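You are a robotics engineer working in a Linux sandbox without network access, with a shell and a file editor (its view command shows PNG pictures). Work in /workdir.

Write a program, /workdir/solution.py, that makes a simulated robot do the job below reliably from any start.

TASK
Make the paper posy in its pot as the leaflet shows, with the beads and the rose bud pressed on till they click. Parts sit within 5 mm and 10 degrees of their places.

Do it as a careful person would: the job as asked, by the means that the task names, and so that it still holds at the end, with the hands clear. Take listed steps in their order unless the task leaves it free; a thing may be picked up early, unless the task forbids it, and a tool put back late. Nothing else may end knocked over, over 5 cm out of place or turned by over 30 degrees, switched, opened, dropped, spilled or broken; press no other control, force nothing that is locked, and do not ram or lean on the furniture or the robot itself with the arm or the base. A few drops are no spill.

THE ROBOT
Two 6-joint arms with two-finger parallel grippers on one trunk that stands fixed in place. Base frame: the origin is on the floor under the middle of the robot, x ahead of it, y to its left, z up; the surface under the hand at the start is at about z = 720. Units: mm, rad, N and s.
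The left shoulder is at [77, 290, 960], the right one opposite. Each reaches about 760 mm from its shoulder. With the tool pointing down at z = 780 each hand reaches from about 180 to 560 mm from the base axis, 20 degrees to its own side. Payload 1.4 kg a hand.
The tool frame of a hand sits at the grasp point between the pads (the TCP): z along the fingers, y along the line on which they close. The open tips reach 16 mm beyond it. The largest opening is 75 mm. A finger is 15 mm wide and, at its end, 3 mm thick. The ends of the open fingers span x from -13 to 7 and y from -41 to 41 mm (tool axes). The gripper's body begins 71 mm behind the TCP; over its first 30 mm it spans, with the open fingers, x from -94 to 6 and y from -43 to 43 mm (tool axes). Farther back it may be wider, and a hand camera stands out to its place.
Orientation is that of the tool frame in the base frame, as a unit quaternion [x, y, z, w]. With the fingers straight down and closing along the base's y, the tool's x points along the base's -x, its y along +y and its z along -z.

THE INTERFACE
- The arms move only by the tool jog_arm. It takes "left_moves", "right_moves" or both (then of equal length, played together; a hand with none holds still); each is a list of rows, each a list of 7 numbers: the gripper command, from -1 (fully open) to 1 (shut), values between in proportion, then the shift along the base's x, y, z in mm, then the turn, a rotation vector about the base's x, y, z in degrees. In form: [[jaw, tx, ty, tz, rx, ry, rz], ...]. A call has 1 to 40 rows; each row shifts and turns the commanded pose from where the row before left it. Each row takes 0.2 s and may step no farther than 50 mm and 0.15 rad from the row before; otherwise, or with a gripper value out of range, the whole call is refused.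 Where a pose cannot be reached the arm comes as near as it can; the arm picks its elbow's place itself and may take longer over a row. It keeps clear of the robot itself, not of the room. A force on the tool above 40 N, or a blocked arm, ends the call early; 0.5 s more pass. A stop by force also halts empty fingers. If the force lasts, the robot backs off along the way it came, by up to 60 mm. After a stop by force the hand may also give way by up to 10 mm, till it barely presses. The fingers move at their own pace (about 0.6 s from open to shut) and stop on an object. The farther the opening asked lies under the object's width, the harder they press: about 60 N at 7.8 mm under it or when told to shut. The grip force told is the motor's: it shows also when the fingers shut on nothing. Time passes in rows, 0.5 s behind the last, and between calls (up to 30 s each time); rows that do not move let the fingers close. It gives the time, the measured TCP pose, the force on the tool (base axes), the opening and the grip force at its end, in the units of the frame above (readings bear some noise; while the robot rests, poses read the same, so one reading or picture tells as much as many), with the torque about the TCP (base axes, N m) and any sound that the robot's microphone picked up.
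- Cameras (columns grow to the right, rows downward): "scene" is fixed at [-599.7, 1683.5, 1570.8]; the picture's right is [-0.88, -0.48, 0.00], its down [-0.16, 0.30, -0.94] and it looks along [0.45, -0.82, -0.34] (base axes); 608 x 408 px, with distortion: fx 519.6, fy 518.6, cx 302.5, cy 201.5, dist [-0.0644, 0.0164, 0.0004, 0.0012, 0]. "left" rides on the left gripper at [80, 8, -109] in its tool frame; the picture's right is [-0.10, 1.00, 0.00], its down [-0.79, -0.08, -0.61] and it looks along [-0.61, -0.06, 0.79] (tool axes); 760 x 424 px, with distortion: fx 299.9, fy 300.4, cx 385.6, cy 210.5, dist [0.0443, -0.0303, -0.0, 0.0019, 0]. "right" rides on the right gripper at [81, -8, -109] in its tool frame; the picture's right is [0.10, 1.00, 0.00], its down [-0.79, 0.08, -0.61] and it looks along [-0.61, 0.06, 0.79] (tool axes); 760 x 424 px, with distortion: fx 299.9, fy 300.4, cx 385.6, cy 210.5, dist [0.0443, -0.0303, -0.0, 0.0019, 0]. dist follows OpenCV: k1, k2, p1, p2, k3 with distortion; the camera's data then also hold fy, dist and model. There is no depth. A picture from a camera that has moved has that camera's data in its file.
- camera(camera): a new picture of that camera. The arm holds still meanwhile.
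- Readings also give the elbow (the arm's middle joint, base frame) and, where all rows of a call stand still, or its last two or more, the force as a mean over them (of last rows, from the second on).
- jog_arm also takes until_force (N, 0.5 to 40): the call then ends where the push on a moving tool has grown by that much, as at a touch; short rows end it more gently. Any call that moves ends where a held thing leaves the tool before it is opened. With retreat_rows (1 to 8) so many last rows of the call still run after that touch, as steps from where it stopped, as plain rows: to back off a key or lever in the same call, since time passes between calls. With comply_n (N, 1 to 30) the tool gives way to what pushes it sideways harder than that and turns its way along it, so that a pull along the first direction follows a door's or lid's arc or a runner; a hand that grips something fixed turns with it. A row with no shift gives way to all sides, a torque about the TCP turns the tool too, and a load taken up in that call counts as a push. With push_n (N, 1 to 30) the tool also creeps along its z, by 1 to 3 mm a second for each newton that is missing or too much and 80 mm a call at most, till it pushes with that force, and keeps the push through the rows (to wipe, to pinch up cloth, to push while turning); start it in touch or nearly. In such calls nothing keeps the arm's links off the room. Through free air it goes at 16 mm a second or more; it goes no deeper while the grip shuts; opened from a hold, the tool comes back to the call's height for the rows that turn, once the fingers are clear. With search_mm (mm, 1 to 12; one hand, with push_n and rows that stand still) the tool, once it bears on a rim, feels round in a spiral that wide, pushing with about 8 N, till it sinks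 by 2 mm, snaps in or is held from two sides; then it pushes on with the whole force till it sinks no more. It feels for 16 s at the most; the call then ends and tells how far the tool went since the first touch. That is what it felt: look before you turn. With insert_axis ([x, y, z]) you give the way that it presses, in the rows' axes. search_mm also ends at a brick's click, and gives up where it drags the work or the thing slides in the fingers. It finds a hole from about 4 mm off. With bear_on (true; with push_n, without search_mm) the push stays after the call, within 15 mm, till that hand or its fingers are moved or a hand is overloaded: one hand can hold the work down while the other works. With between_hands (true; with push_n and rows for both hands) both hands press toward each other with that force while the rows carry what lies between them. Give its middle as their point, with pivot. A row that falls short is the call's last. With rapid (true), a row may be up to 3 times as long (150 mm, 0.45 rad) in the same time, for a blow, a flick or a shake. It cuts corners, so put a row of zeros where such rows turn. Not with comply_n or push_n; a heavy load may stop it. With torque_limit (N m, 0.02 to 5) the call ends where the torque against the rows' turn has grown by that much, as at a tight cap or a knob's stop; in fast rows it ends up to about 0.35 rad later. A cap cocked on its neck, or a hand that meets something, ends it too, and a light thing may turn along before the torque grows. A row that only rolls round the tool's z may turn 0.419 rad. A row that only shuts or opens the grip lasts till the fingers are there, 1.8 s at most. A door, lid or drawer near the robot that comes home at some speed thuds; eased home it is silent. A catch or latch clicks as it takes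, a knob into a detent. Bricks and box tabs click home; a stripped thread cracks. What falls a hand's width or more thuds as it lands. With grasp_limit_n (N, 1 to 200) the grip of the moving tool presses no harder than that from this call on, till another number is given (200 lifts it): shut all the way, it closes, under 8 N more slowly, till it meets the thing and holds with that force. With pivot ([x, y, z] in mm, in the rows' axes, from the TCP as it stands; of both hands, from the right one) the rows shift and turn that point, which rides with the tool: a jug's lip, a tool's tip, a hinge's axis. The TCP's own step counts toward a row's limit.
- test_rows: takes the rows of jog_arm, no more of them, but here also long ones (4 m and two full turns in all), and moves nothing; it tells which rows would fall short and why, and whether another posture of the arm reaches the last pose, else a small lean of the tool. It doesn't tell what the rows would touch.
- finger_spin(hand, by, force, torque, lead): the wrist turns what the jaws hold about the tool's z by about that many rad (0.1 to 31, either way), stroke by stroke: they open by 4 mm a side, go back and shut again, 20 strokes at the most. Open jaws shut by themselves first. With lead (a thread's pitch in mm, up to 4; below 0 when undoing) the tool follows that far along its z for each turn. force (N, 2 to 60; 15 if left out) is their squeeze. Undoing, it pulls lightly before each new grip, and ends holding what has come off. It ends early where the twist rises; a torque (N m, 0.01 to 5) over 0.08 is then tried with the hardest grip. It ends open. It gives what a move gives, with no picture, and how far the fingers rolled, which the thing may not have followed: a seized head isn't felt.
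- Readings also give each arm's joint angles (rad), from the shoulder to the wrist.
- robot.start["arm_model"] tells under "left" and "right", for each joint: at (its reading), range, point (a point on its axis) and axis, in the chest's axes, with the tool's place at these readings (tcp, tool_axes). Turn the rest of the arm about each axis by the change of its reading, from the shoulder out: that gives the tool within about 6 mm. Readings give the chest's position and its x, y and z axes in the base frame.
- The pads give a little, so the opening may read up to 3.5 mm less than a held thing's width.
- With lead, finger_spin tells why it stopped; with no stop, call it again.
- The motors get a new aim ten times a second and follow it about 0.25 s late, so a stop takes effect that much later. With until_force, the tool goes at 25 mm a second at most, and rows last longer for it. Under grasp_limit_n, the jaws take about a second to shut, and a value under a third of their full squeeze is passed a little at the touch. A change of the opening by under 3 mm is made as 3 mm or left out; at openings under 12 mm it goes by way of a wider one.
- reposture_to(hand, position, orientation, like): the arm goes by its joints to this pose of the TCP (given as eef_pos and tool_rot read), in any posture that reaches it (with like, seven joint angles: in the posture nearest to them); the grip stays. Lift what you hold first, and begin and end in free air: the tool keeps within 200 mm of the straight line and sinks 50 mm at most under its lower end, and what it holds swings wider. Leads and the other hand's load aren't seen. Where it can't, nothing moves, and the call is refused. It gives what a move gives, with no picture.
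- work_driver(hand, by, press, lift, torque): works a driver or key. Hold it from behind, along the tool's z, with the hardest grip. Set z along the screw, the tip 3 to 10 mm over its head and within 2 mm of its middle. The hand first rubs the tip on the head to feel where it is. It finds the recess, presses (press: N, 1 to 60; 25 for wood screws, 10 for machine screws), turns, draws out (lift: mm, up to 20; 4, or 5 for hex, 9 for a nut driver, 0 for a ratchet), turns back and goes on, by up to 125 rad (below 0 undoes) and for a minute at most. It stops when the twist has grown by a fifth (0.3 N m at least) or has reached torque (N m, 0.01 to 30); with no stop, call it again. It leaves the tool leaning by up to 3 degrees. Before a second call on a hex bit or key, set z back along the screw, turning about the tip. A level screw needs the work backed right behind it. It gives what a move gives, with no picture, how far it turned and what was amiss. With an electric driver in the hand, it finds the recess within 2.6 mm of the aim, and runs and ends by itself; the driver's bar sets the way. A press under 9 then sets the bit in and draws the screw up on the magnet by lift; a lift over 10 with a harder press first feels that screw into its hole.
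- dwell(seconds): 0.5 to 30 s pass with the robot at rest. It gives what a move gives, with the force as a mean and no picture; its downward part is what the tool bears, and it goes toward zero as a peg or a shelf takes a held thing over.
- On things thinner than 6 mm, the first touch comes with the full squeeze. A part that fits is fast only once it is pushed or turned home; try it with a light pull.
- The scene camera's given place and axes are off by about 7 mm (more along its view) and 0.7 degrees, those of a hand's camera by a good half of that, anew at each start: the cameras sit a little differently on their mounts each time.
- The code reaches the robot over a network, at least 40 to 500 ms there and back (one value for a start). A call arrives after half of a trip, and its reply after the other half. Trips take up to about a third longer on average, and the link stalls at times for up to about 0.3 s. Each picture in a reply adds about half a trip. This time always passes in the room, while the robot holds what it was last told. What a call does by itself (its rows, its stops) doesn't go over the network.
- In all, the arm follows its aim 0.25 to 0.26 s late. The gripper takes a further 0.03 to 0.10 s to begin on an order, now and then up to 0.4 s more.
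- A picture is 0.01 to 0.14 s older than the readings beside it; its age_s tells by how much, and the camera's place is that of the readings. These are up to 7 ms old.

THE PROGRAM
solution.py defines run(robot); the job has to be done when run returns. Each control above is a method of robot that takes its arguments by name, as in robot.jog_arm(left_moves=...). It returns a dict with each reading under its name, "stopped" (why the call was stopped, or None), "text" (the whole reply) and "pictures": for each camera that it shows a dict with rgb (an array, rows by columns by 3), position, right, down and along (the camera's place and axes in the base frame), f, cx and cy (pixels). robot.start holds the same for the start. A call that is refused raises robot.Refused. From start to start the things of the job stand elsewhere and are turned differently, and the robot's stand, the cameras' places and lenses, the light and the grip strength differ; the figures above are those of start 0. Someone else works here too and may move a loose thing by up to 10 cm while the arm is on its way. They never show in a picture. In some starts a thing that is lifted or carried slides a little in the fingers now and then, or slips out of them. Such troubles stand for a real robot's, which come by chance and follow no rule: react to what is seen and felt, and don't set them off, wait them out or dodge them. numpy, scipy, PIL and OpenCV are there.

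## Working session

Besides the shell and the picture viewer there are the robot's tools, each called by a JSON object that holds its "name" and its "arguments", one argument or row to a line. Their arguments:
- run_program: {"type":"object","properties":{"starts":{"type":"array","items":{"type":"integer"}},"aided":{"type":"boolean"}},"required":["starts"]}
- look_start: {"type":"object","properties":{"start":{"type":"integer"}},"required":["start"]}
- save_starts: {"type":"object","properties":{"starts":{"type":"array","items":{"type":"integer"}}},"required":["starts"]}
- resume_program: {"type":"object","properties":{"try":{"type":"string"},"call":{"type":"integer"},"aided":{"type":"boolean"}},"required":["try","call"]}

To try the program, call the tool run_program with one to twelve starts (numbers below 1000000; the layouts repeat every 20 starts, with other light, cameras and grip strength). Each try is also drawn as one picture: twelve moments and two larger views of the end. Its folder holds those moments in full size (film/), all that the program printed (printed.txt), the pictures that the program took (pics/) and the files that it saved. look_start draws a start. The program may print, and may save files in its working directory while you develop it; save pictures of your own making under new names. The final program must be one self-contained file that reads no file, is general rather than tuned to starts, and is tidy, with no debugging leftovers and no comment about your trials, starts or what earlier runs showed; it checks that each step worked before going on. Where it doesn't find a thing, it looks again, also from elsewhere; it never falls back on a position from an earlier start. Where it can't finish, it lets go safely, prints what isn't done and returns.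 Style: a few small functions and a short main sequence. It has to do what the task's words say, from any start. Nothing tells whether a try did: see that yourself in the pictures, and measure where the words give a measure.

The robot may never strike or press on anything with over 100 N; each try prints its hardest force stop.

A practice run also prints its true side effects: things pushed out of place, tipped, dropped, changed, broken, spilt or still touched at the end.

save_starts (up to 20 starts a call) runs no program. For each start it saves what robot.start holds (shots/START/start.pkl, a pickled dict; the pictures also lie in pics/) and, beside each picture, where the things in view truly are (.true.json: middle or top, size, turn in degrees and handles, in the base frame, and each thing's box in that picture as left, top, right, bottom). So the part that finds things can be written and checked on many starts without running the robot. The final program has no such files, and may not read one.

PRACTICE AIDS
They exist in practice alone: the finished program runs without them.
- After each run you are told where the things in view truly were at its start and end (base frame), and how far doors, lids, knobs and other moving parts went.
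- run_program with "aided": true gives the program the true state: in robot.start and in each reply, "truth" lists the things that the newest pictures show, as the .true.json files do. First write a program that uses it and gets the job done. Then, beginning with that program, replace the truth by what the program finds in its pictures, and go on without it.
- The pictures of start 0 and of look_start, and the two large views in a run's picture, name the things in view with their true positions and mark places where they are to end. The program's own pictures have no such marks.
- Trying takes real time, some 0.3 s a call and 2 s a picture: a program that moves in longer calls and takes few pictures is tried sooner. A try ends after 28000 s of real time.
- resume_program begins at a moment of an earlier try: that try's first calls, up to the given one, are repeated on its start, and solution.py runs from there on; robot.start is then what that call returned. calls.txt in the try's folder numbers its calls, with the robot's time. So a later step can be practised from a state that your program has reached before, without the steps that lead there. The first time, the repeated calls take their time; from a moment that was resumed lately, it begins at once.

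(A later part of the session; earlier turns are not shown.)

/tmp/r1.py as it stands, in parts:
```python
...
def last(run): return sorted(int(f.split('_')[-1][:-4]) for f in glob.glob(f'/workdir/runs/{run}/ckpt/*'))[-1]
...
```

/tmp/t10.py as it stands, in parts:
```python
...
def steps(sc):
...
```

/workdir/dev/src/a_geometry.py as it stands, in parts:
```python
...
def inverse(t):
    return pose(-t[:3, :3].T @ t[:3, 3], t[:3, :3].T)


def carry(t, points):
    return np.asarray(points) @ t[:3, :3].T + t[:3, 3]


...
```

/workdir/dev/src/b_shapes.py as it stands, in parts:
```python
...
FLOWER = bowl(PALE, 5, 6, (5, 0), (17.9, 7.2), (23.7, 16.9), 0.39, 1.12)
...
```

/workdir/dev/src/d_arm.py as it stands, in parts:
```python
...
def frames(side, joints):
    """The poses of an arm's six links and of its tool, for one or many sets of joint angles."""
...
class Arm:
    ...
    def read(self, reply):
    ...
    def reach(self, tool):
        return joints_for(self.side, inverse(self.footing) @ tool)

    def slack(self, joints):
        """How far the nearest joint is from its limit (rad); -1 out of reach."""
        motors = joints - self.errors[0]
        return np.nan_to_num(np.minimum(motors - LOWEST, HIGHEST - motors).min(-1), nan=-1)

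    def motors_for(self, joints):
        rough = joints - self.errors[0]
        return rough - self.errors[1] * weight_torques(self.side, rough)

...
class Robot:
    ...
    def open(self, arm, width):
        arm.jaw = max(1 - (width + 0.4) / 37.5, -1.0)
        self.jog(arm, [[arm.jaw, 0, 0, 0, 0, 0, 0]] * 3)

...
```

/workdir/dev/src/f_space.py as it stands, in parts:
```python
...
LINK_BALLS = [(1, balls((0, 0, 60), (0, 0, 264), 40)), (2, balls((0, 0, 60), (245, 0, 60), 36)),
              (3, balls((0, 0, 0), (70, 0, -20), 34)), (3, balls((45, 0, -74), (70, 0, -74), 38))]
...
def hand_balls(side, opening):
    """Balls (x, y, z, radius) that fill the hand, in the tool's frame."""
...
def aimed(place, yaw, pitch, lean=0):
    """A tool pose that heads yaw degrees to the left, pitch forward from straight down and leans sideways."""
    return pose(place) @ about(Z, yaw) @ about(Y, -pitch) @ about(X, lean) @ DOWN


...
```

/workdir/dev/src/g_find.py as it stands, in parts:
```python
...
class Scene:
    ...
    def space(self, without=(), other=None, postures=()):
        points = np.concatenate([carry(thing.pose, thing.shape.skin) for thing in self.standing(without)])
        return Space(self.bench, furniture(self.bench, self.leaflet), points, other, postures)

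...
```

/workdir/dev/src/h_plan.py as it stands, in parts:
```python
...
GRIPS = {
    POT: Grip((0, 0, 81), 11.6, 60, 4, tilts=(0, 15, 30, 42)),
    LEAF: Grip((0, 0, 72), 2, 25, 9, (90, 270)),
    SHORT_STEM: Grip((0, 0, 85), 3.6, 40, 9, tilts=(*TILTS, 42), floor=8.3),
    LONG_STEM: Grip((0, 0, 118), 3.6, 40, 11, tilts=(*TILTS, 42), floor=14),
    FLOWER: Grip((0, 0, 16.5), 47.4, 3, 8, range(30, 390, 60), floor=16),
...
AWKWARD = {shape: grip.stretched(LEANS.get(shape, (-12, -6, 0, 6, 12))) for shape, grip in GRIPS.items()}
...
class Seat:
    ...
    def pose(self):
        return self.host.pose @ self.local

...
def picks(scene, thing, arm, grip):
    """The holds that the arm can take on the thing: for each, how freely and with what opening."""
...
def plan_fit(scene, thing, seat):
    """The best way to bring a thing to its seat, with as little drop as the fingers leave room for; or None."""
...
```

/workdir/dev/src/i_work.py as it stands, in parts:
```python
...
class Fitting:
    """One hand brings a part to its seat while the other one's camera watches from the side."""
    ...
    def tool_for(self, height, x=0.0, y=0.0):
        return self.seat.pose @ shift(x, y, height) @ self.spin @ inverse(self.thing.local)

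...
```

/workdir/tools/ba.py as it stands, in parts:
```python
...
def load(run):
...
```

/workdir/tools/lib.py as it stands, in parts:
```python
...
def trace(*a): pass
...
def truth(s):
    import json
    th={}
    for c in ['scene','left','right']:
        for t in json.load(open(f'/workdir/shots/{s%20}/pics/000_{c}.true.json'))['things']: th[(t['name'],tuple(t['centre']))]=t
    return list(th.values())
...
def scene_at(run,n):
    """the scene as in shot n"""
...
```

```bash
cd /workdir && for s in 0 11 12; do echo "== $s"; grep -n "=====\|TROUBLE\|Trouble\|Error\|real time" runs/019_start$s/log.txt | cut -c1-150; done; tail -30 runs/019_start0/log.txt | cut -c1-220
```

```text
== 0
27: 123 ===== move large cup right 18.56 [ 402.08 -260.33]
35:[5] 161 ===== move bead right 15.76 [ 393.33 -460.39]
44: 203 ===== move pot right 17.28 [370.84 -60.52]
52:[15] 247 ===== fit leaf right 18.56 tilt 0.0 drop 1.0
67: 316 ===== fit leaf right 18.56 tilt 0.0 drop 1.0
84: 394 ===== move pot right 17.69 [370.84 -60.52]
92:[34] 445 ===== fit leaf right 18.56 tilt 0.0 drop 1.0
109: 515 ===== fit stem left 18.56 tilt 0.0 drop 1.0
125: 597 ===== fit stem left 17.43 tilt 12.0 drop 1.0
141: 681 ===== fit stem right 16.6 tilt 28.0 drop 1.0
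157: 770 ===== fit star flower right 18.56 tilt 0.0 drop 1.5
159:[66] 783 TROUBLE the star flower isn't where it should be
162:[67] 810 TROUBLE there is no way to move the star flower
163: 815 TROUBLE there is no way to move the star flower
164: 818 TROUBLE there is no way to move the star flower
165: 822 TROUBLE there is no way to move the star flower
166: 826 TROUBLE there is no way to move the star flower
167: 830 TROUBLE there is no way to move the star flower
168: 834 TROUBLE there is no way to move the star flower
169: 838 TROUBLE there is no way to move the star flower
181:    raise Trouble(f"the {things[0].name} isn't done after {TRIES} tries")
182:<run_path>.Trouble: the star flower isn't done after 9 tries
184: 841 real time 751.54 cpu 85.45 MB 354
== 11
27: 112 ===== move large cup right 18.56 [ 449.68 -314.05]
35:[5] 146 ===== move bead right 16.85 [ 440.22 -414.11]
44: 186 ===== move pot right 15.57 [ 388.57 -104.38]
52:[15] 224 ===== fit leaf right 18.56 tilt 0.0 drop 1.0
67: 287 ===== fit leaf right 18.56 tilt 0.0 drop 1.0
82: 355 ===== move pot right 17.67 [ 388.57 -104.38]
90:[34] 401 ===== fit leaf right 18.56 tilt 0.0 drop 1.0
107: 475 ===== fit stem left 18.56 tilt 0.0 drop 1.0
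123: 542 ===== fit stem left 17.16 tilt 20.0 drop 1.0
130: 570 TROUBLE the left arm was stopped: out of reach
131: 573 ===== fit stem left 18.72 tilt 19.05 drop 1.0
133: 574 TROUBLE the left arm was stopped: out of reach
134: 577 ===== fit stem left 18.72 tilt 19.05 drop 1.0
136: 578 TROUBLE the left arm was stopped: out of reach
137: 582 ===== fit stem left 18.72 tilt 19.05 drop 1.0
139: 582 TROUBLE the left arm was stopped: out of reach
140: 586 ===== fit stem left 18.72 tilt 19.05 drop 1.0
142: 587 TROUBLE the left arm was stopped: out of reach
143: 590 ===== fit stem left 18.72 tilt 19.05 drop 1.0
145: 591 TROUBLE the left arm was stopped: out of reach
146: 594 ===== fit stem left 18.72 tilt 19.05 drop 1.0
148: 595 TROUBLE the left arm was stopped: out of reach
149: 598 ===== fit stem left 18.72 tilt 19.05 drop 1.0
151: 599 TROUBLE the left arm was stopped: out of reach
152: 602 ===== fit stem left 18.72 tilt 19.05 drop 1.0
154: 603 TROUBLE the left arm was stopped: out of reach
166:    raise Trouble(f"the {things[0].name} isn't done after {TRIES} tries")
167:<run_path>.Trouble: the stem isn't done after 9 tries
169: 606 real time 557.72 cpu 61.79 MB 404
== 12
27: 118 ===== move middle cup right 18.56 [ 415.45 -407.51]
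36: 159 ===== move pot right 17.36 [386.05 -97.46]
44:[10] 203 ===== fit leaf right 18.56 tilt 0.0 drop 1.0
59: 264 ===== fit leaf right 18.56 tilt 0.0 drop 1.0
82: 368 ===== move pot right 17.7 [386.05 -97.46]
90:[31] 419 ===== fit leaf right 18.56 tilt 0.0 drop 1.0
107: 488 ===== fit stem left 18.56 tilt 0.0 drop 1.0
140: 618 ===== fit stem left 17.16 tilt 20.0 drop 1.0
147: 649 TROUBLE the left arm was stopped: out of reach
148: 652 ===== fit stem left 18.72 tilt 18.57 drop 1.0
150: 653 TROUBLE the left arm was stopped: out of reach
151: 657 ===== fit stem left 18.72 tilt 18.57 drop 1.0
153: 658 TROUBLE the left arm was stopped: out of reach
154: 661 ===== fit stem left 18.72 tilt 18.57 drop 1.0
156: 662 TROUBLE the left arm was stopped: out of reach
157: 666 ===== fit stem left 18.72 tilt 18.57 drop 1.0
159: 667 TROUBLE the left arm was stopped: out of reach
160: 670 ===== fit stem left 18.72 tilt 18.57 drop 1.0
162: 671 TROUBLE the left arm was stopped: out of reach
163: 675 ===== fit stem left 18.72 tilt 18.57 drop 1.0
165: 676 TROUBLE the left arm was stopped: out of reach
166: 679 ===== fit stem left 18.72 tilt 18.57 drop 1.0
168: 680 TROUBLE the left arm was stopped: out of reach
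169: 684 ===== fit stem left 18.72 tilt 18.57 drop 1.0
171: 685 TROUBLE the left arm was stopped: out of reach
183:    raise Trouble(f"the {things[0].name} isn't done after {TRIES} tries")
184:<run_path>.Trouble: the stem isn't done after 9 tries
186: 688 real time 655.17 cpu 67.18 MB 385
 767 released [0.44 0.61] [ -0.13  -0.14 -22.06] lean 1.82 pot [372.12 -55.46 715.07] side [ 0.74 -0.23 -1.45] in hand 
[65] 770 ##### checkpoint call 368 real 712 cpu 79
 770 ===== fit star flower right 18.56 tilt 0.0 drop 1.5
 783 seen star flower 0.0 [-0.28 -0.21 -0.01 -0.   -0.   -0.07]
[66] 783 TROUBLE the star flower isn't where it should be
 799 star flower [ 237. -239.] 0.27
 810 star flower [ 424. -508.] 0.59
[67] 810 TROUBLE there is no way to move the star flower
 815 TROUBLE there is no way to move the star flower
 818 TROUBLE there is no way to move the star flower
 822 TROUBLE there is no way to move the star flower
 826 TROUBLE there is no way to move the star flower
 830 TROUBLE there is no way to move the star flower
 834 TROUBLE there is no way to move the star flower
 838 TROUBLE there is no way to move the star flower
 841 Traceback (most recent call last):
  File "solution.py", line 2172, in run
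    make_posy(scene)
    ~~~~~~~~~^^^^^^^
  File "solution.py", line 2093, in make_posy
    do_step(scene, things, seats)
    ~~~~~~~^^^^^^^^^^^^^^^^^^^^^^
  File "solution.py", line 2071, in do_step
    persist(scene, [thing], functools.partial(seat_part, scene, thing, seat))
    ~~~~~~~^^^^^^^^^^^^^^^^^^^^^^^^^^^^^^^^^^^^^^^^^^^^^^^^^^^^^^^^^^^^^^^^^^
  File "solution.py", line 2003, in persist
    raise Trouble(f"the {things[0].name} isn't done after {TRIES} tries")
<run_path>.Trouble: the star flower isn't done after 9 tries

 841 real time 751.54 cpu 85.45 MB 354
```

```bash
cd /workdir && sed -n 107,135p runs/019_start11/log.txt | cut -c1-400; sed -n 107,148p runs/019_start12/log.txt | cut -c1-300; cat tools/lib.py tools/tr.py tools/show.py tools/sub.py
```

```text
 475 ===== fit stem left 18.56 tilt 0.0 drop 1.0
 493 seen stem 0.71 [ 0.28  0.19 -0.02 -0.06 -0.01  0.  ]
[42] 495 close stem 0.75 [-0.14 -0.14  0.06  0.03  0.02  0.  ]
[43] 500 gripped 0.62 2.8 [-0.17  1.09 -1.07]
 502 lifted 2.8
 502 lifted stem 0.7 [-0.41 -1.51 -0.15 -1.05  0.36  0.05]
[44] 517 watch pot 0.47 [-0.63  1.02  0.78 -0.   -0.   -0.07]
[45] 517 above [0.48 0.69] [ 2.43  3.32 17.39] lean 1.3 pot [ 389.21 -101.35  718.62] side [-1.55 -0.98 -0.54] in hand [ 1.42  0.63 -1.   -0.33  0.91  0.24]
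[46] 521 near [0.49 0.67] [-0.42 -0.04  3.84] lean 0.12 pot [ 388.87 -101.12  718.82] side [-1.27 -1.1  -0.72] in hand [ 1.43  0.59 -0.99 -0.2   0.71  0.45]
[47] 530   hover 1.92
 531   advanced [ 0.01  0.11 -2.78] [-0.1  1.   0.3]
 533   advanced [ 0.28 -0.29 -4.64] [0.  0.3 1. ]
 533 fed [0.47 0.66] [ 0.48 -0.28 -4.41] lean 0.16 pot [ 388.84 -101.36  718.81] side [-1.09 -0.97 -0.8 ] in hand [ 1.46  0.56 -1.12 -0.13  0.68  0.6 ]
[48] 536 down [ 0.74 -0.6   1.26] [0.1 1.  0.4]
 540 released [0.48 0.69] [ -0.07  -0.   -22.14] lean 2.04 pot [ 389.1  -100.87  719.1 ] side [-1.26 -1.5  -1.05] in hand 
[49] 542 ##### checkpoint call 285 real 501 cpu 59
 542 ===== fit stem left 17.16 tilt 20.0 drop 1.0
 553 seen stem 0.71 [-0.11  0.6   0.   -0.   -0.03  0.  ]
[50] 555 close stem 0.72 [-0.4  -0.14  0.03  0.03 -0.06  0.  ]
[51] 563 gripped 1.0 2.5 [-0.68  0.14  0.65]
 566 lifted 2.5
 566 lifted stem 0.77 [ 1.23 -0.09  0.51 -0.11 -0.96  0.07]
[52] 570   HEARD None ['left hand out of reach, approached as far as the arm can: row 17 (row 17: the arm would meet the other arm; short by 11.0 mm and 0.052 rad)']
 570 TROUBLE the left arm was stopped: out of reach
 573 ===== fit stem left 18.72 tilt 19.05 drop 1.0
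 574   HEARD None ['left hand out of reach, approached as far as the arm can: row 1 (row 1: the arm would meet the other arm; short by 16.0 mm and 0.087 rad)']
 574 TROUBLE the left arm was stopped: out of reach
 577 ===== fit stem left 18.72 tilt 19.05 drop 1.0
 578   HEARD None ['left hand out of reach, approached as far as the arm can: row 1 (row 1: the arm would meet the other arm; short by 17.0 mm and 0.087 rad)']
 488 ===== fit stem left 18.56 tilt 0.0 drop 1.0
 508 seen stem 0.64 [-0.04  0.2   0.02 -0.01 -0.01  0.  ]
[39] 513 close stem 0.66 [ 0.08  0.22  0.04  0.01  0.   -0.  ]
[40] 519 gripped 0.85 2.5 [-0.33 -0.26 -0.79]
 522 lifted 2.5
 522 lifted stem 0.73 [ 1.15 -0.01 -0.23 -0.08 -1.07 -0.02]
[41] 544 watch pot 0.44 [ 0.66 -0.58  1.46  0.   -0.    0.02]
[42] 544 above [0.46 0.61] [ 1.64 -0.23 20.72] lean 1.0 pot [387.21 -94.52 717.13] side [ 0.43 -0.    0.83] in hand [1.28 0.02 0.15 0.06 1.01 0.29]
[43] 550 near [0.45 0.59] [ 1.76 -0.93  2.64] lean 0.91 pot [387.21 -94.97 717.47] side [0.45 0.46 0.6 ] in hand [ 2.41 -0.6   0.18  0.52  1.83  0.96]
[44] 553   hover 0.32
 555   advanced [-1.26  0.05 -0.34] [-1.   1.3  1.3]
 559   rubbed [-0.63 -0.27 -0.37] [-0.7  0.2  1.6]
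 561   advanced [-1.48 -0.59 -0.14] [ 0.9 -0.7  3.3]
 565   rubbed [-2.22  0.33 -0.81] [ 1.8 -0.7  2.9]
 566   advanced [-1.93 -0.12 -0.7 ] [-0.4  1.4  2.4]
 566 fed [0.46 0.62] [-3.61 -0.69 -0.2 ] lean 1.63 pot [386.54 -95.5  716.97] side [1.05 0.58 0.96] in hand [ 0.93  0.67  0.39 -0.42  0.91  1.77]
[45] 572 near [0.45 0.6 ] [0.88 0.62 2.22] lean 0.68 pot [386.81 -95.31 717.38] side [0.77 0.78 0.89] in hand [ 1.55 -0.02  0.37  0.07  1.34  2.67]
[46] 580   hover 0.56
 582   advanced [-0.59 -1.01 -0.82] [-0.5  1.5  1.2]
 586   rubbed [ 1.66 -0.43 -6.98] [0.9 0.1 0.2]
 587   advanced [ 0.79  0.2  -9.81] [0.6 0.6 0.5]
 589   advanced [  0.75  -0.53 -11.25] [-2.2  1.8 -0.8]
 589 fed [0.44 0.61] [  2.14  -0.16 -10.95] lean 0.9 pot [387.39 -94.99 717.52] side [0.11 0.22 0.79] in hand [ 2.89 -0.94 -0.19  0.75  1.78  3.49]
[47] 595 near [0.45 0.6 ] [-1.06  0.03  4.2 ] lean 0.51 pot [386.83 -95.   717.25] side [0.79 0.08 0.98] in hand [ 2.09 -0.17  0.41  0.22  1.73  4.28]
[48] 599   hover 0.51
 601   advanced [-0.86 -0.95 -0.68] [-1.4  1.8 -0.5]
 605   rubbed [ 1.49 -0.55 -5.52] [ 0.9 -0.5  1.5]
 607   advanced [ 0.71  0.08 -6.2 ] [ 0.6  0.1 -0.1]
 608   advanced [ 0.69 -0.17 -6.62] [ 1.2 -0.5  0.9]
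 608 fed [0.44 0.61] [ 0.94 -0.03 -6.63] lean 0.23 pot [387.13 -94.94 717.49] side [ 0.62 -0.01  0.9 ] in hand [ 2.34 -0.17  0.17  0.12  1.46  5.12]
[49] 611 down [ 1.   -0.1   1.42] [ 0.5 -0.7  0.2]
 615 released [0.46 0.58] [  0.3    0.02 -22.13] lean 1.96 pot [387.24 -95.14 717.55] side [ 0.33 -0.08  0.61] in hand 
[50] 618 ##### checkpoint call 321 real 599 cpu 64
 618 ===== fit stem left 17.16 tilt 20.0 drop 1.0
 633 seen stem 0.67 [-0.19  0.62  0.04 -0.07 -0.02  0.  ]
[51] 635 close stem 0.75 [-0.18  0.22  0.05  0.03 -0.03  0.  ]
[52] 641 gripped 0.74 2.5 [-0.47 -0.21 -0.79]
 644 lifted 2.5
 644 lifted stem 0.71 [ 2.01 -0.01  0.26 -0.07 -1.43  0.1 ]
[53] 649   HEARD None ['left hand out of reach, approached as far as the arm can: row 16 (row 16: the arm would meet the other arm; short by 8.0 mm and 0.035 rad)']
 649 TROUBLE the left arm was stopped: out of reach
 652 ===== fit stem left 18.72 tilt 18.57 drop 1.0
import glob,pickle,time,sys,os
for _f in sorted(glob.glob('/workdir/dev/src/*.py')): exec(compile(open(_f).read(),_f,'exec'))
np.set_printoptions(precision=2,suppress=True,linewidth=200)
from PIL import Image
def note(*a): print(*[np.round(x,2) if isinstance(x,(float,np.floating)) else x for x in a])
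def sheet(ims,cols,out='/workdir/view/a.png'):
    h=max(i.shape[0] for i in ims);w=max(i.shape[1] for i in ims);S=np.zeros((h*((len(ims)+cols-1)//cols),w*cols,3),np.uint8)
    for k,i in enumerate(ims): S[k//cols*h:k//cols*h+i.shape[0],k%cols*w:k%cols*w+i.shape[1]]=i
    Image.fromarray(S).save(out)
def overlay(view,things,c,mm=40,size=480,gain=1.4,screens=()):
    half=max(10,int(mm*300/max(view.depth(np.array(c,float)),40)));s=size/2/half
    x0,y0=np.round(view.project(np.array(c,float))-half).astype(int)
    M=np.array([[s,0,-x0*s+(s-1)/2],[0,s,-y0*s+(s-1)/2]],float)
    im=cv2.warpAffine(np.uint8(view.raw),M,(size,size),flags=cv2.INTER_CUBIC);im=(255*(im/255.)**(1/gain)).astype(np.uint8)
    for k,(shape,T) in enumerate(things):
        cs=carry(T,shape.corners);o=Outline(shape,cs,view,screens,spacing=max(1.2,5/s))
        for p in o.pixels(cs)@M[:,:2].T+M[:,2]: cv2.circle(im,tuple(np.round(p*16).astype(int)),11,[(0,255,255),(255,0,255)][k%2],-1,cv2.LINE_AA,4)
    return np.ascontiguousarray(im[::-1,::-1])
class _L: pass
def trace(*a): pass
def load_survey(s,fresh=False):
    d=pickle.load(open(sorted(glob.glob(f'/workdir/runs/*_start{s}/survey.pkl'))[0],'rb'))
    link=_L();link.start=d['start'];robot=Robot(link);views=[]
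    for p in d['views']:
        v=View(p['picture'],p['camera'],p['jaws']);v.arm,v.posture,v.tool,v.picture=getattr(robot,p['arm']),p['posture'],p['tool'],p['picture'];views.append(v)
    f=f'/workdir/data/sv{s}.pkl'
    if fresh or not os.path.exists(f):
        pts=calibrate(robot,views);pickle.dump(([a.errors for a in robot.arms],[(v.camera,v.tool,v.jaws) for v in views],pts),open(f,'wb'))
    e,c,robot.points=pickle.load(open(f,'rb'))
    for a,x in zip(robot.arms,e): a.errors=x;a.motors=a.motors_for(home(a))
    for v,x in zip(views,c): v.camera,v.tool,v.jaws=x
    return robot,views
def truth(s):
    import json
    th={}
    for c in ['scene','left','right']:
        for t in json.load(open(f'/workdir/shots/{s%20}/pics/000_{c}.true.json'))['things']: th[(t['name'],tuple(t['centre']))]=t
    return list(th.values())
SV=[0,1,2,3,4,5,6,7,8,9,10,13]
def load_scene(s):
    robot,views=load_survey(s);b,poses=pickle.load(open(f'/workdir/data/scene{s}.pkl','rb'))
    global find_bench
    fb=find_bench;find_bench=lambda v:b
    sc=Scene(robot,views,robot.points);find_bench=fb
    for th,p in zip(sc.things,poses):
        if th in sc.loose and p is not None: sc.lay(th,p)
    return robot,views,sc
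def mosaic(views,frame,xs,ys):
    pts=carry(frame,grid_of(xs,ys,[0.])[:,:,0]);L=[]
    for v in views:
        px=v.project(pts);a=sample([*v.rgb,v.free],px);ok=(a[...,3]>.9)&v.holds(px)&(v.depth(pts)>60)
        L.append(np.where(ok[...,None],a[...,:3],np.nan))
    import warnings;warnings.simplefilter('ignore')
    return np.uint8(np.clip(np.nan_to_num(np.nanmedian(L,0)),0,255))
def heard(*a): pass
def shot(*a): pass
def checkpoint(*a): pass
SHAPES=[RACKS]+[s for s,_ in RACKED]+[POT,LARGE_CUP,MIDDLE_CUP,SMALL_CUP,BUD,CALYX]+[FLOWER]*3+[BEAD]*3
def load_shot(run,n):
    d=pickle.load(open(glob.glob(f'/workdir/runs/{run}/shots/{n:03d}.pkl')[0],'rb'));V=[]
    for p in d['views']:
        if p['picture']['rgb'].ndim<3: p['picture']['rgb']=cv2.imdecode(p['picture']['rgb'],1)
        v=View(p['picture'],p['camera'],p['jaws']);v.other_hand,v.tool,v.name=p['other_hand'],p['tool'],p['arm'];V.append(v)
    return d,V
def scatter(x,y,title='',w=420,h=320):
    im=np.full((h,w,3),255,np.uint8);x=np.array(x,float);y=np.array(y,float);lo=np.array([min(x.min(),0),min(y.min(),0)]);hi=np.array([max(x.max(),0),max(y.max(),0)])
    f=lambda a,b:(int(20+(a-lo[0])/(hi[0]-lo[0])*(w-40)),int(h-20-(b-lo[1])/(hi[1]-lo[1])*(h-40)))
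    cv2.line(im,f(lo[0],0),f(hi[0],0),(180,180,180));cv2.line(im,f(0,lo[1]),f(0,hi[1]),(180,180,180))
    for a,b in zip(x,y): cv2.circle(im,f(a,b),2,(0,0,200),-1)
    cv2.putText(im,f'{title} x {lo[0]:.1f}..{hi[0]:.1f} y {lo[1]:.2f}..{hi[1]:.2f}',(3,13),0,.45,(200,0,0),1);return im
def load_ckpt(run,call):
    class Loader(pickle.Unpickler):
        def persistent_load(self,key): return None if key=='link' else globals()[key]
    sc,_=Loader(open(glob.glob(f'/workdir/runs/{run}/ckpt/*_{call}.pkl')[0],'rb')).load();return sc
def last_call(run): return sorted(int(f.split('_')[-1][:-4]) for f in glob.glob(f'/workdir/runs/{run}/ckpt/*'))[-1]
def scene_at(run,n):
    """the scene as in shot n"""
    sc=load_ckpt(run,last_call(run));d,V=load_shot(run,n)
    for a in sc.robot.arms:
        a.play=0;a.motors=a.motors_for(a.reach(d['tools'][a.name]));a.held=None
    for k,t in enumerate(sc.things):
        p=d['parent'][k];t.parent=None if p is None else getattr(sc.robot,p) if isinstance(p,str) else sc.things[p]
        t.local,t.hinge,t.give,t.shape=d['local'][k],d['hinge'][k],d['give'][k],t.form;t.forms=[t.form]
        if d['corners'][k] is not None: t.shape=copy.copy(t.form);t.shape.corners=d['corners'][k];t.forms.append(t.shape)
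        if isinstance(p,str): t.parent.held=t;t.parent.grip=GRIPS[t.form];t.parent.opening=GRIPS[t.form].width
    sc.steps=steps_of(sc);return sc,V
def dump_scene(sc,f):
    names={id(v):k for k,v in globals().items() if isinstance(v,(Shape,type,Grip))}
    class Saver(pickle.Pickler):
        def persistent_id(self,o): return 'link' if isinstance(o,_L) else names.get(id(o)) if isinstance(o,(Shape,type,Grip)) else None
    Saver(open(f,'wb')).dump(sc)
def read_scene(f):
    class Loader(pickle.Unpickler):
        def persistent_load(self,key): return None if key=='link' else globals()[key]
    return Loader(open(f,'rb')).load()
# tr.py run t0 t1
exec(open('/workdir/tools/lib.py').read())
for r in pickle.load(open(f'/workdir/runs/{sys.argv[1]}/trace.pkl','rb')):
    if float(sys.argv[2])<r['t']<float(sys.argv[3]):
        side=1 if r['arm']=='right' else -1;a,b=frames(side,np.array([r['goal'],r['joints']]))[:,-1]
        I=lambda v:np.round(v*1000).astype(int)
        print('%.1f'%r['t'],r['arm'][0],'mm',twist_between(a,b)[:3].round(1),'err',I(r['joints']-r['goal']),'o-m',I(r['order']-r['motors']),'F',r['force'].round(0),'w',r['opening'],'q',r['motors'])
# usage: show.py run shots(comma) [mm] [size] [marks 0/1] [cols]
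exec(open('/workdir/tools/lib.py').read())
A=sys.argv;mm=float(A[3]) if len(A)>3 else 35;size=int(A[4]) if len(A)>4 else 330;marks=int(A[5]) if len(A)>5 else 1;ims=[]
for n in map(int,A[2].split(',')):
    d,V=load_shot(A[1],n)
    for v in V:
        c=np.array(d['centre']);half=max(10,int(mm*300/max(v.depth(c),40)));s=size/2/half;x0,y0=np.round(v.project(c)-half).astype(int)
        M=np.array([[s,0,-x0*s+(s-1)/2],[0,s,-y0*s+(s-1)/2]],float)
        im=cv2.warpAffine(np.uint8(v.raw),M,(size,size),flags=cv2.INTER_CUBIC);im=(255*(im/255.)**(1/1.4)).astype(np.uint8)
        for j,k in enumerate(d['which'][::-1] if marks else []):
            cs=carry(d['poses'][k],SHAPES[k].corners if d.get('corners',[None]*30)[k] is None else d['corners'][k]);o=Outline(SHAPES[k],cs,v,[SHAPES[i].triangles(d['poses'][i]) for i in d['which'] if i!=k],spacing=max(1.2,6/s))
            if len(o.edges):
                for p in o.pixels(cs)@M[:,:2].T+M[:,2]: cv2.circle(im,tuple(np.round(p*16).astype(int)),9,(0,255,255) if j==0 else (255,0,255),-1,cv2.LINE_AA,4)
        im=np.ascontiguousarray(im[::-1,::-1]);cv2.putText(im,f"{n} {d['label']} {v.name[0]}",(3,14),0,.5,(255,255,0),1);ims.append(im)
sheet(ims,int(A[6]) if len(A)>6 else 4)
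def sub(f,a,b,n=1):
    f='/workdir/dev/src/'+f if '/' not in f else f
    s=open(f).read();assert a in s,(f,a);open(f,'w').write(s.replace(a,b) if n==0 else s.replace(a,b,n))
def between(f,a,b,new):
    f='/workdir/dev/src/'+f if '/' not in f else f
    s=open(f).read();i=s.index(a);j=s.index(b,i) if b else len(s);open(f,'w').write(s[:i]+new+s[j:])
```

```bash
cd /workdir && export OMP_NUM_THREADS=1 OPENBLAS_NUM_THREADS=1 && cat > /tmp/a1.py <<'E'
exec(open('/workdir/tools/lib.py').read())
import re
def nominal(side,m,op):
    chain=frames(side,np.atleast_2d(m));groups=[*LINK_BALLS,(6,hand_balls(side,round(op)))]
    c=np.concatenate([carry(chain[0,k],g[:,:3]) for k,g in groups]);r=np.concatenate([g[:,3] for _,g in groups]);l=np.concatenate([[k]*len(g) for k,g in groups])
    loc=np.concatenate([g[:,:3] for k,g in groups])
    return c,r,l,loc
def gap(a,b):
    d=np.linalg.norm(a[0][:,None]-b[0],axis=2)-a[1][:,None]-b[1];i,j=np.unravel_index(d.argmin(),d.shape)
    return round(d[i,j],1),a[2][i],a[3][i].round(),b[2][j],b[3][j].round()
for run in ['019_start11','019_start12']:
    T=pickle.load(open(f'/workdir/runs/{run}/trace.pkl','rb'));last={}
    for r in T:
        last[r['arm']]=r
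        if r['t']>T[-1]['t']-45 and len(last)==2:
            print(run,round(r['t']),r['arm'],gap(nominal(1,last['right']['motors'],last['right']['opening']),nominal(-1,last['left']['motors'],last['left']['opening'])),r['motors'])
    print(last['right']['motors'],frames(1,last['right']['motors'])[-1][:3,3],frames(-1,last['left']['motors'])[-1][:3,3])
# smallest gaps that went well
out=[]
for f in sorted(glob.glob('/workdir/runs/01[789]*/trace.pkl')):
    T=pickle.load(open(f,'rb'));last={}
    for r in T:
        last[r['arm']]=r
        if len(last)==2: out.append((*gap(nominal(1,last['right']['order'],last['right']['opening']),nominal(-1,last['left']['order'],last['left']['opening'])),f[14:26],round(r['t'])))
out.sort(key=lambda x:x[0]);seen=set()
for o in out:
    if (o[5],o[6]//60) not in seen and len(seen)<16: seen.add((o[5],o[6]//60));print(o)
E
python3 /tmp/a1.py; grep -n "meet\|itself" runs/*/log.txt | grep -v "019_start1[12]" | cut -c1-200 | head
```

```text
019_start11 521 left (np.float64(100.4), np.int64(6), array([ 3., 40., -1.]), np.int64(6), array([-5., -3., 14.])) [0.65 0.72 1.23 0.89 1.25 0.43]
019_start11 523 left (np.float64(99.1), np.int64(6), array([ 3., 40.,  2.]), np.int64(6), array([-5., -3., 14.])) [0.65 0.72 1.24 0.88 1.25 0.43]
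019_start11 524 left (np.float64(99.0), np.int64(6), array([ 3., 40.,  2.]), np.int64(6), array([-5., -3., 14.])) [0.66 0.73 1.23 0.89 1.25 0.43]
019_start11 525 left (np.float64(97.7), np.int64(6), array([ 4., 40.,  5.]), np.int64(6), array([-5., -3., 14.])) [0.65 0.73 1.23 0.89 1.25 0.44]
019_start11 526 left (np.float64(99.9), np.int64(6), array([ 3., 40.,  2.]), np.int64(6), array([-5., -3., 14.])) [0.65 0.73 1.24 0.89 1.25 0.44]
019_start11 527 left (np.float64(98.4), np.int64(6), array([ 3., 40., -1.]), np.int64(6), array([-5., -3., 14.])) [0.66 0.73 1.23 0.89 1.25 0.44]
019_start11 528 left (np.float64(99.6), np.int64(6), array([ 3., 40.,  2.]), np.int64(6), array([-5., -3., 14.])) [0.65 0.72 1.24 0.88 1.25 0.44]
019_start11 529 left (np.float64(100.5), np.int64(6), array([ 3., 40., -1.]), np.int64(6), array([-5., -3., 14.])) [0.65 0.72 1.23 0.89 1.25 0.44]
019_start11 530 left (np.float64(99.3), np.int64(6), array([ 3., 40., -1.]), np.int64(6), array([-5., -3., 14.])) [0.65 0.72 1.24 0.88 1.25 0.44]
019_start11 532 left (np.float64(95.6), np.int64(6), array([ 4., 40.,  5.]), np.int64(6), array([-5., -3., 14.])) [0.66 0.73 1.24 0.87 1.25 0.44]
019_start11 533 left (np.float64(94.2), np.int64(6), array([ 4., 40.,  5.]), np.int64(6), array([-5., -3., 14.])) [0.66 0.74 1.24 0.87 1.25 0.44]
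019_start11 536 left (np.float64(82.9), np.int64(6), array([ 4., 39., 14.]), np.int64(6), array([-5., -3., 14.])) [0.67 0.76 1.25 0.83 1.26 0.45]
019_start11 537 left (np.float64(81.3), np.int64(6), array([ 4., 39., 14.]), np.int64(6), array([-5., -3., 14.])) [0.67 0.77 1.24 0.84 1.26 0.46]
019_start11 540 left (np.float64(102.4), np.int64(6), array([  1.,  43., -18.]), np.int64(6), array([-5., -7., 14.])) [0.64 0.73 1.21 0.92 1.25 0.43]
019_start11 548 right (np.float64(219.6), np.int64(6), array([-80.,  51., -49.]), np.int64(6), array([-20., -41., -73.])) [-0.02 -0.3   1.89  1.28  1.55  0.05]
019_start11 553 left (np.float64(395.0), np.int64(6), array([-80.,  51., -49.]), np.int64(2), array([245.,   0.,  60.])) [0.32 0.78 1.21 0.79 1.69 0.29]
019_start11 556 left (np.float64(391.9), np.int64(6), array([-80.,  51., -49.]), np.int64(2), array([204.,   0.,  60.])) [0.32 0.81 1.26 0.7  1.69 0.3 ]
019_start11 557 left (np.float64(392.6), np.int64(6), array([-80.,  51., -49.]), np.int64(2), array([204.,   0.,  60.])) [0.32 0.82 1.3  0.64 1.69 0.29]
019_start11 558 left (np.float64(391.6), np.int64(6), array([-80.,  51., -49.]), np.int64(2), array([204.,   0.,  60.])) [0.32 0.82 1.3  0.65 1.69 0.3 ]
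019_start11 559 left (np.float64(393.0), np.int64(6), array([-80.,  51., -49.]), np.int64(2), array([204.,   0.,  60.])) [0.32 0.82 1.3  0.64 1.68 0.29]
019_start11 560 left (np.float64(393.5), np.int64(6), array([-80.,  51., -49.]), np.int64(2), array([204.,   0.,  60.])) [0.32 0.82 1.31 0.63 1.69 0.3 ]
019_start11 566 left (np.float64(394.4), np.int64(6), array([-80.,  51., -49.]), np.int64(2), array([245.,   0.,  60.])) [0.32 0.76 1.24 0.76 1.69 0.3 ]
[-0.02 -0.3   1.89  1.28  1.55  0.05] [ 269.6 -298.2 1024.2] [537.9 150.6 864.5]
019_start12 600 left (np.float64(74.7), np.int64(6), array([ -3.,  51., -49.]), np.int64(6), array([-5.,  3., 14.])) [ 0.76  0.54  1.5   0.75  1.23 -1.44]
019_start12 601 left (np.float64(72.3), np.int64(6), array([ -3.,  51., -49.]), np.int64(6), array([-5.,  3., 14.])) [ 0.76  0.55  1.49  0.75  1.23 -1.43]
019_start12 606 left (np.float64(72.0), np.int64(6), array([ -1.,  46., -31.]), np.int64(6), array([-5.,  3., 14.])) [ 0.76  0.56  1.49  0.74  1.23 -1.43]
019_start12 607 left (np.float64(71.7), np.int64(6), array([ -1.,  46., -31.]), np.int64(6), array([-5.,  3., 14.])) [ 0.76  0.57  1.49  0.74  1.23 -1.43]
019_start12 609 left (np.float64(71.5), np.int64(6), array([ -1.,  46., -31.]), np.int64(6), array([-5.,  3., 14.])) [ 0.76  0.56  1.49  0.74  1.23 -1.43]
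019_start12 612 left (np.float64(65.8), np.int64(6), array([  0.,  45., -23.]), np.int64(6), array([-5.,  3., 14.])) [ 0.78  0.6   1.49  0.7   1.24 -1.4 ]
019_start12 616 left (np.float64(71.8), np.int64(6), array([ -3.,  51., -49.]), np.int64(6), array([-5.,  6., 14.])) [ 0.75  0.55  1.45  0.8   1.23 -1.42]
019_start12 626 right (np.float64(168.1), np.int64(6), array([-80.,  51., -49.]), np.int64(6), array([-81.,  41., -73.])) [-0.   -0.32  1.9   1.21  1.58 -0.07]
019_start12 633 left (np.float64(382.4), np.int64(6), array([-80.,  51., -49.]), np.int64(3), array([ 45.,   0., -74.])) [0.33 0.58 1.54 0.65 1.64 0.33]
019_start12 636 left (np.float64(384.3), np.int64(6), array([-80.,  51., -49.]), np.int64(2), array([245.,   0.,  60.])) [0.33 0.61 1.6  0.55 1.64 0.33]
019_start12 638 left (np.float64(382.2), np.int64(6), array([-80.,  51., -49.]), np.int64(3), array([ 35.,   0., -10.])) [0.34 0.63 1.62 0.51 1.65 0.34]
019_start12 639 left (np.float64(383.5), np.int64(6), array([-80.,  51., -49.]), np.int64(3), array([ 35.,   0., -10.])) [0.33 0.63 1.63 0.51 1.64 0.33]
019_start12 645 left (np.float64(382.6), np.int64(6), array([-80.,  51., -49.]), np.int64(2), array([245.,   0.,  60.])) [0.33 0.58 1.54 0.65 1.64 0.33]
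[-0.   -0.32  1.9   1.21  1.58 -0.07] [ 282.4 -305.7 1026.8] [487.5 149.4 864.4]
(np.float64(1.3), np.int64(6), array([-42.,  51., -49.]), np.int64(3), array([ 70.,   0., -74.]), '018_start1/t', 541)
(np.float64(4.2), np.int64(6), array([-42.,  51., -49.]), np.int64(3), array([ 70.,   0., -74.]), '018_start0/t', 589)
(np.float64(5.5), np.int64(6), array([-42.,  51., -49.]), np.int64(3), array([ 70.,   0., -74.]), '018_start0/t', 603)
(np.float64(12.4), np.int64(3), array([ 70.,   0., -20.]), np.int64(1), array([  0.,   0., 162.]), '018_start1/t', 434)
(np.float64(12.5), np.int64(6), array([ -3.,  51., -49.]), np.int64(3), array([ 70.,   0., -20.]), '019_start0/t', 642)
(np.float64(13.6), np.int64(3), array([ 70.,   0., -20.]), np.int64(1), array([  0.,   0., 162.]), '018_start1/t', 276)
(np.float64(15.8), np.int64(3), array([ 70.,   0., -20.]), np.int64(1), array([  0.,   0., 213.]), '017_start1/t', 284)
(np.float64(18.4), np.int64(3), array([ 70.,   0., -20.]), np.int64(1), array([  0.,   0., 213.]), '018_start3/t', 703)
(np.float64(19.1), np.int64(3), array([ 70.,   0., -20.]), np.int64(1), array([  0.,   0., 213.]), '018_start3/t', 505)
(np.float64(19.7), np.int64(3), array([ 70.,   0., -20.]), np.int64(1), array([  0.,   0., 213.]), '018_start6/t', 460)
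(np.float64(23.0), np.int64(6), array([-51., -41., -73.]), np.int64(6), array([ -5., -41., -73.]), '018_start7/t', 324)
(np.float64(23.5), np.int64(6), array([-8., 26.,  8.]), np.int64(6), array([  4., -39.,  14.]), '018_start1/t', 765)
(np.float64(25.4), np.int64(3), array([ 70.,   0., -20.]), np.int64(1), array([  0.,   0., 213.]), '019_start11/', 474)
(np.float64(26.6), np.int64(6), array([-17.,  27.,  -1.]), np.int64(6), array([  4., -39.,  14.]), '017_start1/t', 757)
(np.float64(27.0), np.int64(6), array([-17.,  26.,  -1.]), np.int64(6), array([  4., -39.,  14.]), '018_start1/t', 701)
(np.float64(27.1), np.int64(3), array([ 70.,   0., -20.]), np.int64(1), array([  0.,   0., 213.]), '019_start12/', 486)
```

```bash
cd /workdir && ls runs/019_start11 runs/019_start11/film | head -40; tail -32 runs/019_start11/calls.txt | cut -c1-200 | head -12
```

```text
runs/019_start11:
calls.txt
ckpt
film
film.png
log.txt
pics
printed.txt
shots
solution.py
trace.pkl

runs/019_start11/film:
00_0s.png
01_24s.png
02_52s.png
03_81s.png
04_130s.png
05_166s.png
06_198s.png
07_248s.png
08_313s.png
09_393s.png
10_493s.png
11_606s.png
294 559.2 s jog_arm
295 560.2 s jog_arm
296 563.5 s jog_arm
297 566.2 s jog_arm
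298 566.3 s camera
299 570.7 s jog_arm
300 572.3 s jog_arm
301 573.9 s jog_arm
302 574.7 s jog_arm
303 576.3 s jog_arm
304 577.9 s jog_arm
305 578.8 s jog_arm
```

View /workdir/runs/019_start11/film.png

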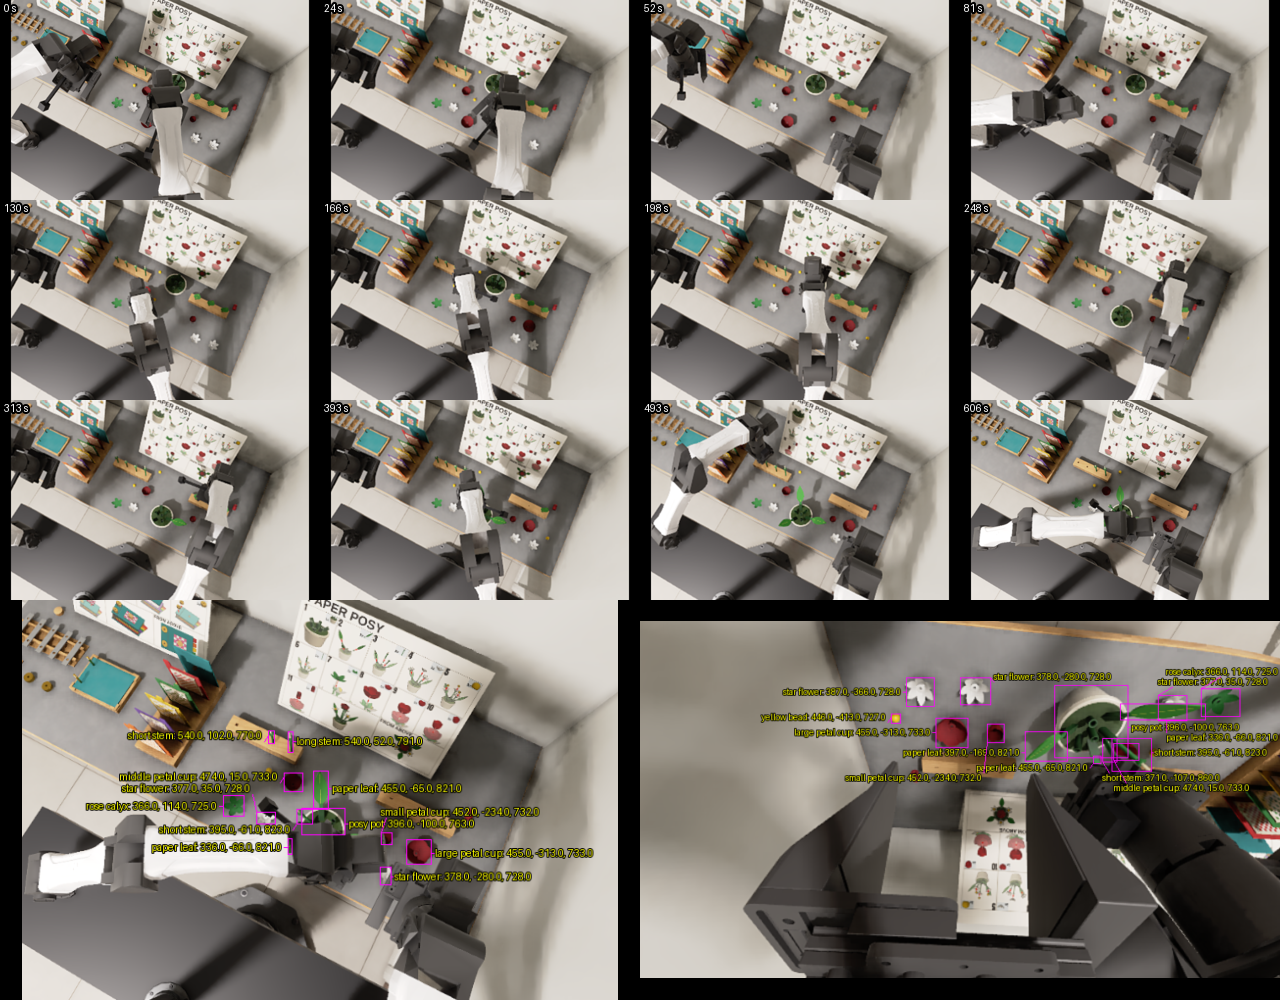

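```bash
cd /workdir && export OMP_NUM_THREADS=1 OPENBLAS_NUM_THREADS=1 && cat > /tmp/a2.py <<'E'
exec(open('/tmp/a1.py').read().split("for run in")[0])
for run,n in [('019_start11',53),('019_start12',54)]:
    n=max(int(f[-7:-4]) for f in glob.glob(f'/workdir/runs/{run}/shots/*.pkl'))
    sc,V=scene_at(run,n);L,R=sc.robot.left,sc.robot.right;th=L.held
    for seat in sc.steps[1][1]:
        plan=plan_fit(sc,th,seat)
        if plan is None: continue
        f=Fitting(sc,L,seat,plan.goal);j=L.reach(f.tool_for(42))
        print(run,plan.merit,j,'true gap',sc.space(other=R).gap(L,j,3,most=100),'nominal',gap(nominal(1,R.motors,75),nominal(-1,L.motors_for(j),3)),R.errors[3],L.errors[3])
import json
print(sorted({(t['centre'][0],t['centre'][1]) for s in range(20) for t in truth(s) if t['name']=='long stem'}))
E
python3 /tmp/a2.py
```

```text
019_start11 18.72 [ 1.14  0.96  0.71  1.25  1.75 -0.75] true gap [-45.9] nominal (np.float64(-17.6), np.int64(6), array([-42.,  51., -49.]), np.int64(3), array([ 70.,   0., -74.])) [-0.  0. -0. -0. -0.  0.] [ 3.49 -2.53  0.79  0.    0.01  0.  ]
019_start11 14.668515232217667 [ 0.64  0.44  1.67  0.54  1.   -0.77] true gap [31.36] nominal (np.float64(201.2), np.int64(6), array([-80.,  51., -49.]), np.int64(6), array([-80., -15., -49.])) [-0.  0. -0. -0. -0.  0.] [ 3.49 -2.53  0.79  0.    0.01  0.  ]
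019_start12 18.72 [ 1.13  0.98  0.7   1.21  1.82 -0.5 ] true gap [-44.72] nominal (np.float64(-16.0), np.int64(6), array([-54.,  51., -49.]), np.int64(3), array([ 70.,   0., -74.])) [ 0. -0. -0. -0. -0. -0.] [-2.68  3.04  1.75  0.    0.01 -0.  ]
019_start12 14.136109708474919 [ 0.63  0.48  1.59  0.65  0.96 -1.05] true gap [30.16] nominal (np.float64(202.8), np.int64(6), array([-80.,  51., -49.]), np.int64(6), array([-80.,  15., -49.])) [ 0. -0. -0. -0. -0. -0.] [-2.68  3.04  1.75  0.    0.01 -0.  ]
[(490.0, -48.0), (490.0, 2.0), (490.0, 52.0), (540.0, -48.0), (540.0, 2.0), (540.0, 52.0), (540.0, 102.0)]
```

```bash
cd /workdir && export OMP_NUM_THREADS=1 OPENBLAS_NUM_THREADS=1 && cat > /tmp/a3.py <<'E'
exec(open('/workdir/tools/lib.py').read())
run='019_start11';n=max(int(f[-7:-4]) for f in glob.glob(f'/workdir/runs/{run}/shots/*.pkl'))
sc,V=scene_at(run,n);L,R=sc.robot.left,sc.robot.right
j=np.array([ 1.14,0.96,0.71,1.25,1.75,-0.75])
for x,y,z,p in [(270,-300,1020,15),(220,-300,1050,10),(200,-310,1080,15),(180,-310,1050,5),(200,-320,1130,25),(260,-320,1200,45),(240,-320,1250,50)]:
    h=R.reach(aimed((x,y,z),0,p));R.motors=R.motors_for(h)
    print((x,y,z,p),h,R.slack(h).round(2),sc.space(other=R).gap(L,j,3,most=100),sc.space().gap(R,h,75,most=100),frames(1,h)[2][:3,3])
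sc,V=scene_at('019_start0',67);th=[f for f in sc.flowers if f.pose[1,3]<-490 and f.pose[0,3]>400][0]
print((inverse(sc.bench)@th.pose)[:3,3],[max(picks(sc,th,a,g)[1],default=None) for a in sc.robot.arms for g in (GRIPS[FLOWER],AWKWARD[FLOWER])])
E
python3 /tmp/a3.py; python3 tools/show.py 019_start0 67 120 500 1 2
```

```text
(270, -300, 1020, 15) [-0.   -0.29  1.9   1.27  1.57 -0.  ] 0.26 [-45.81] [64.41] [   3.26 -300.   1212.6 ]
(220, -300, 1050, 10) [-0.   -0.37  1.82  1.51  1.57 -0.  ] 0.02 [-36.05] [63.] [ -14.82 -300.   1206.38]
(200, -310, 1080, 15) [-0.07 -0.46  1.74  1.6   1.55 -0.07] -0.07 [-11.55] [60.76] [ -36.99 -293.05 1196.54]
(180, -310, 1050, 5) [-0.07 -0.43  1.86  1.62  1.56 -0.07] -0.1 [-11.58] [61.44] [ -30.76 -293.92 1199.55]
(200, -320, 1130, 25) [-0.18 -0.48  1.54  1.66  1.49 -0.16] -0.13 [29.38] [60.09] [ -41.35 -281.51 1193.58]
(260, -320, 1200, 45) [-0.17 -0.43  1.31  1.47  1.45 -0.12] 0.05 [27.31] [61.64] [ -27.7  -284.55 1200.43]
(240, -320, 1250, 50) [-0.24 -0.36  1.    1.64  1.39 -0.16] -0.11 [41.86] [63.21] [ -10.27 -282.62 1207.31]
[ -65.06 -388.2    -0.96] [None, None, None, None]
```

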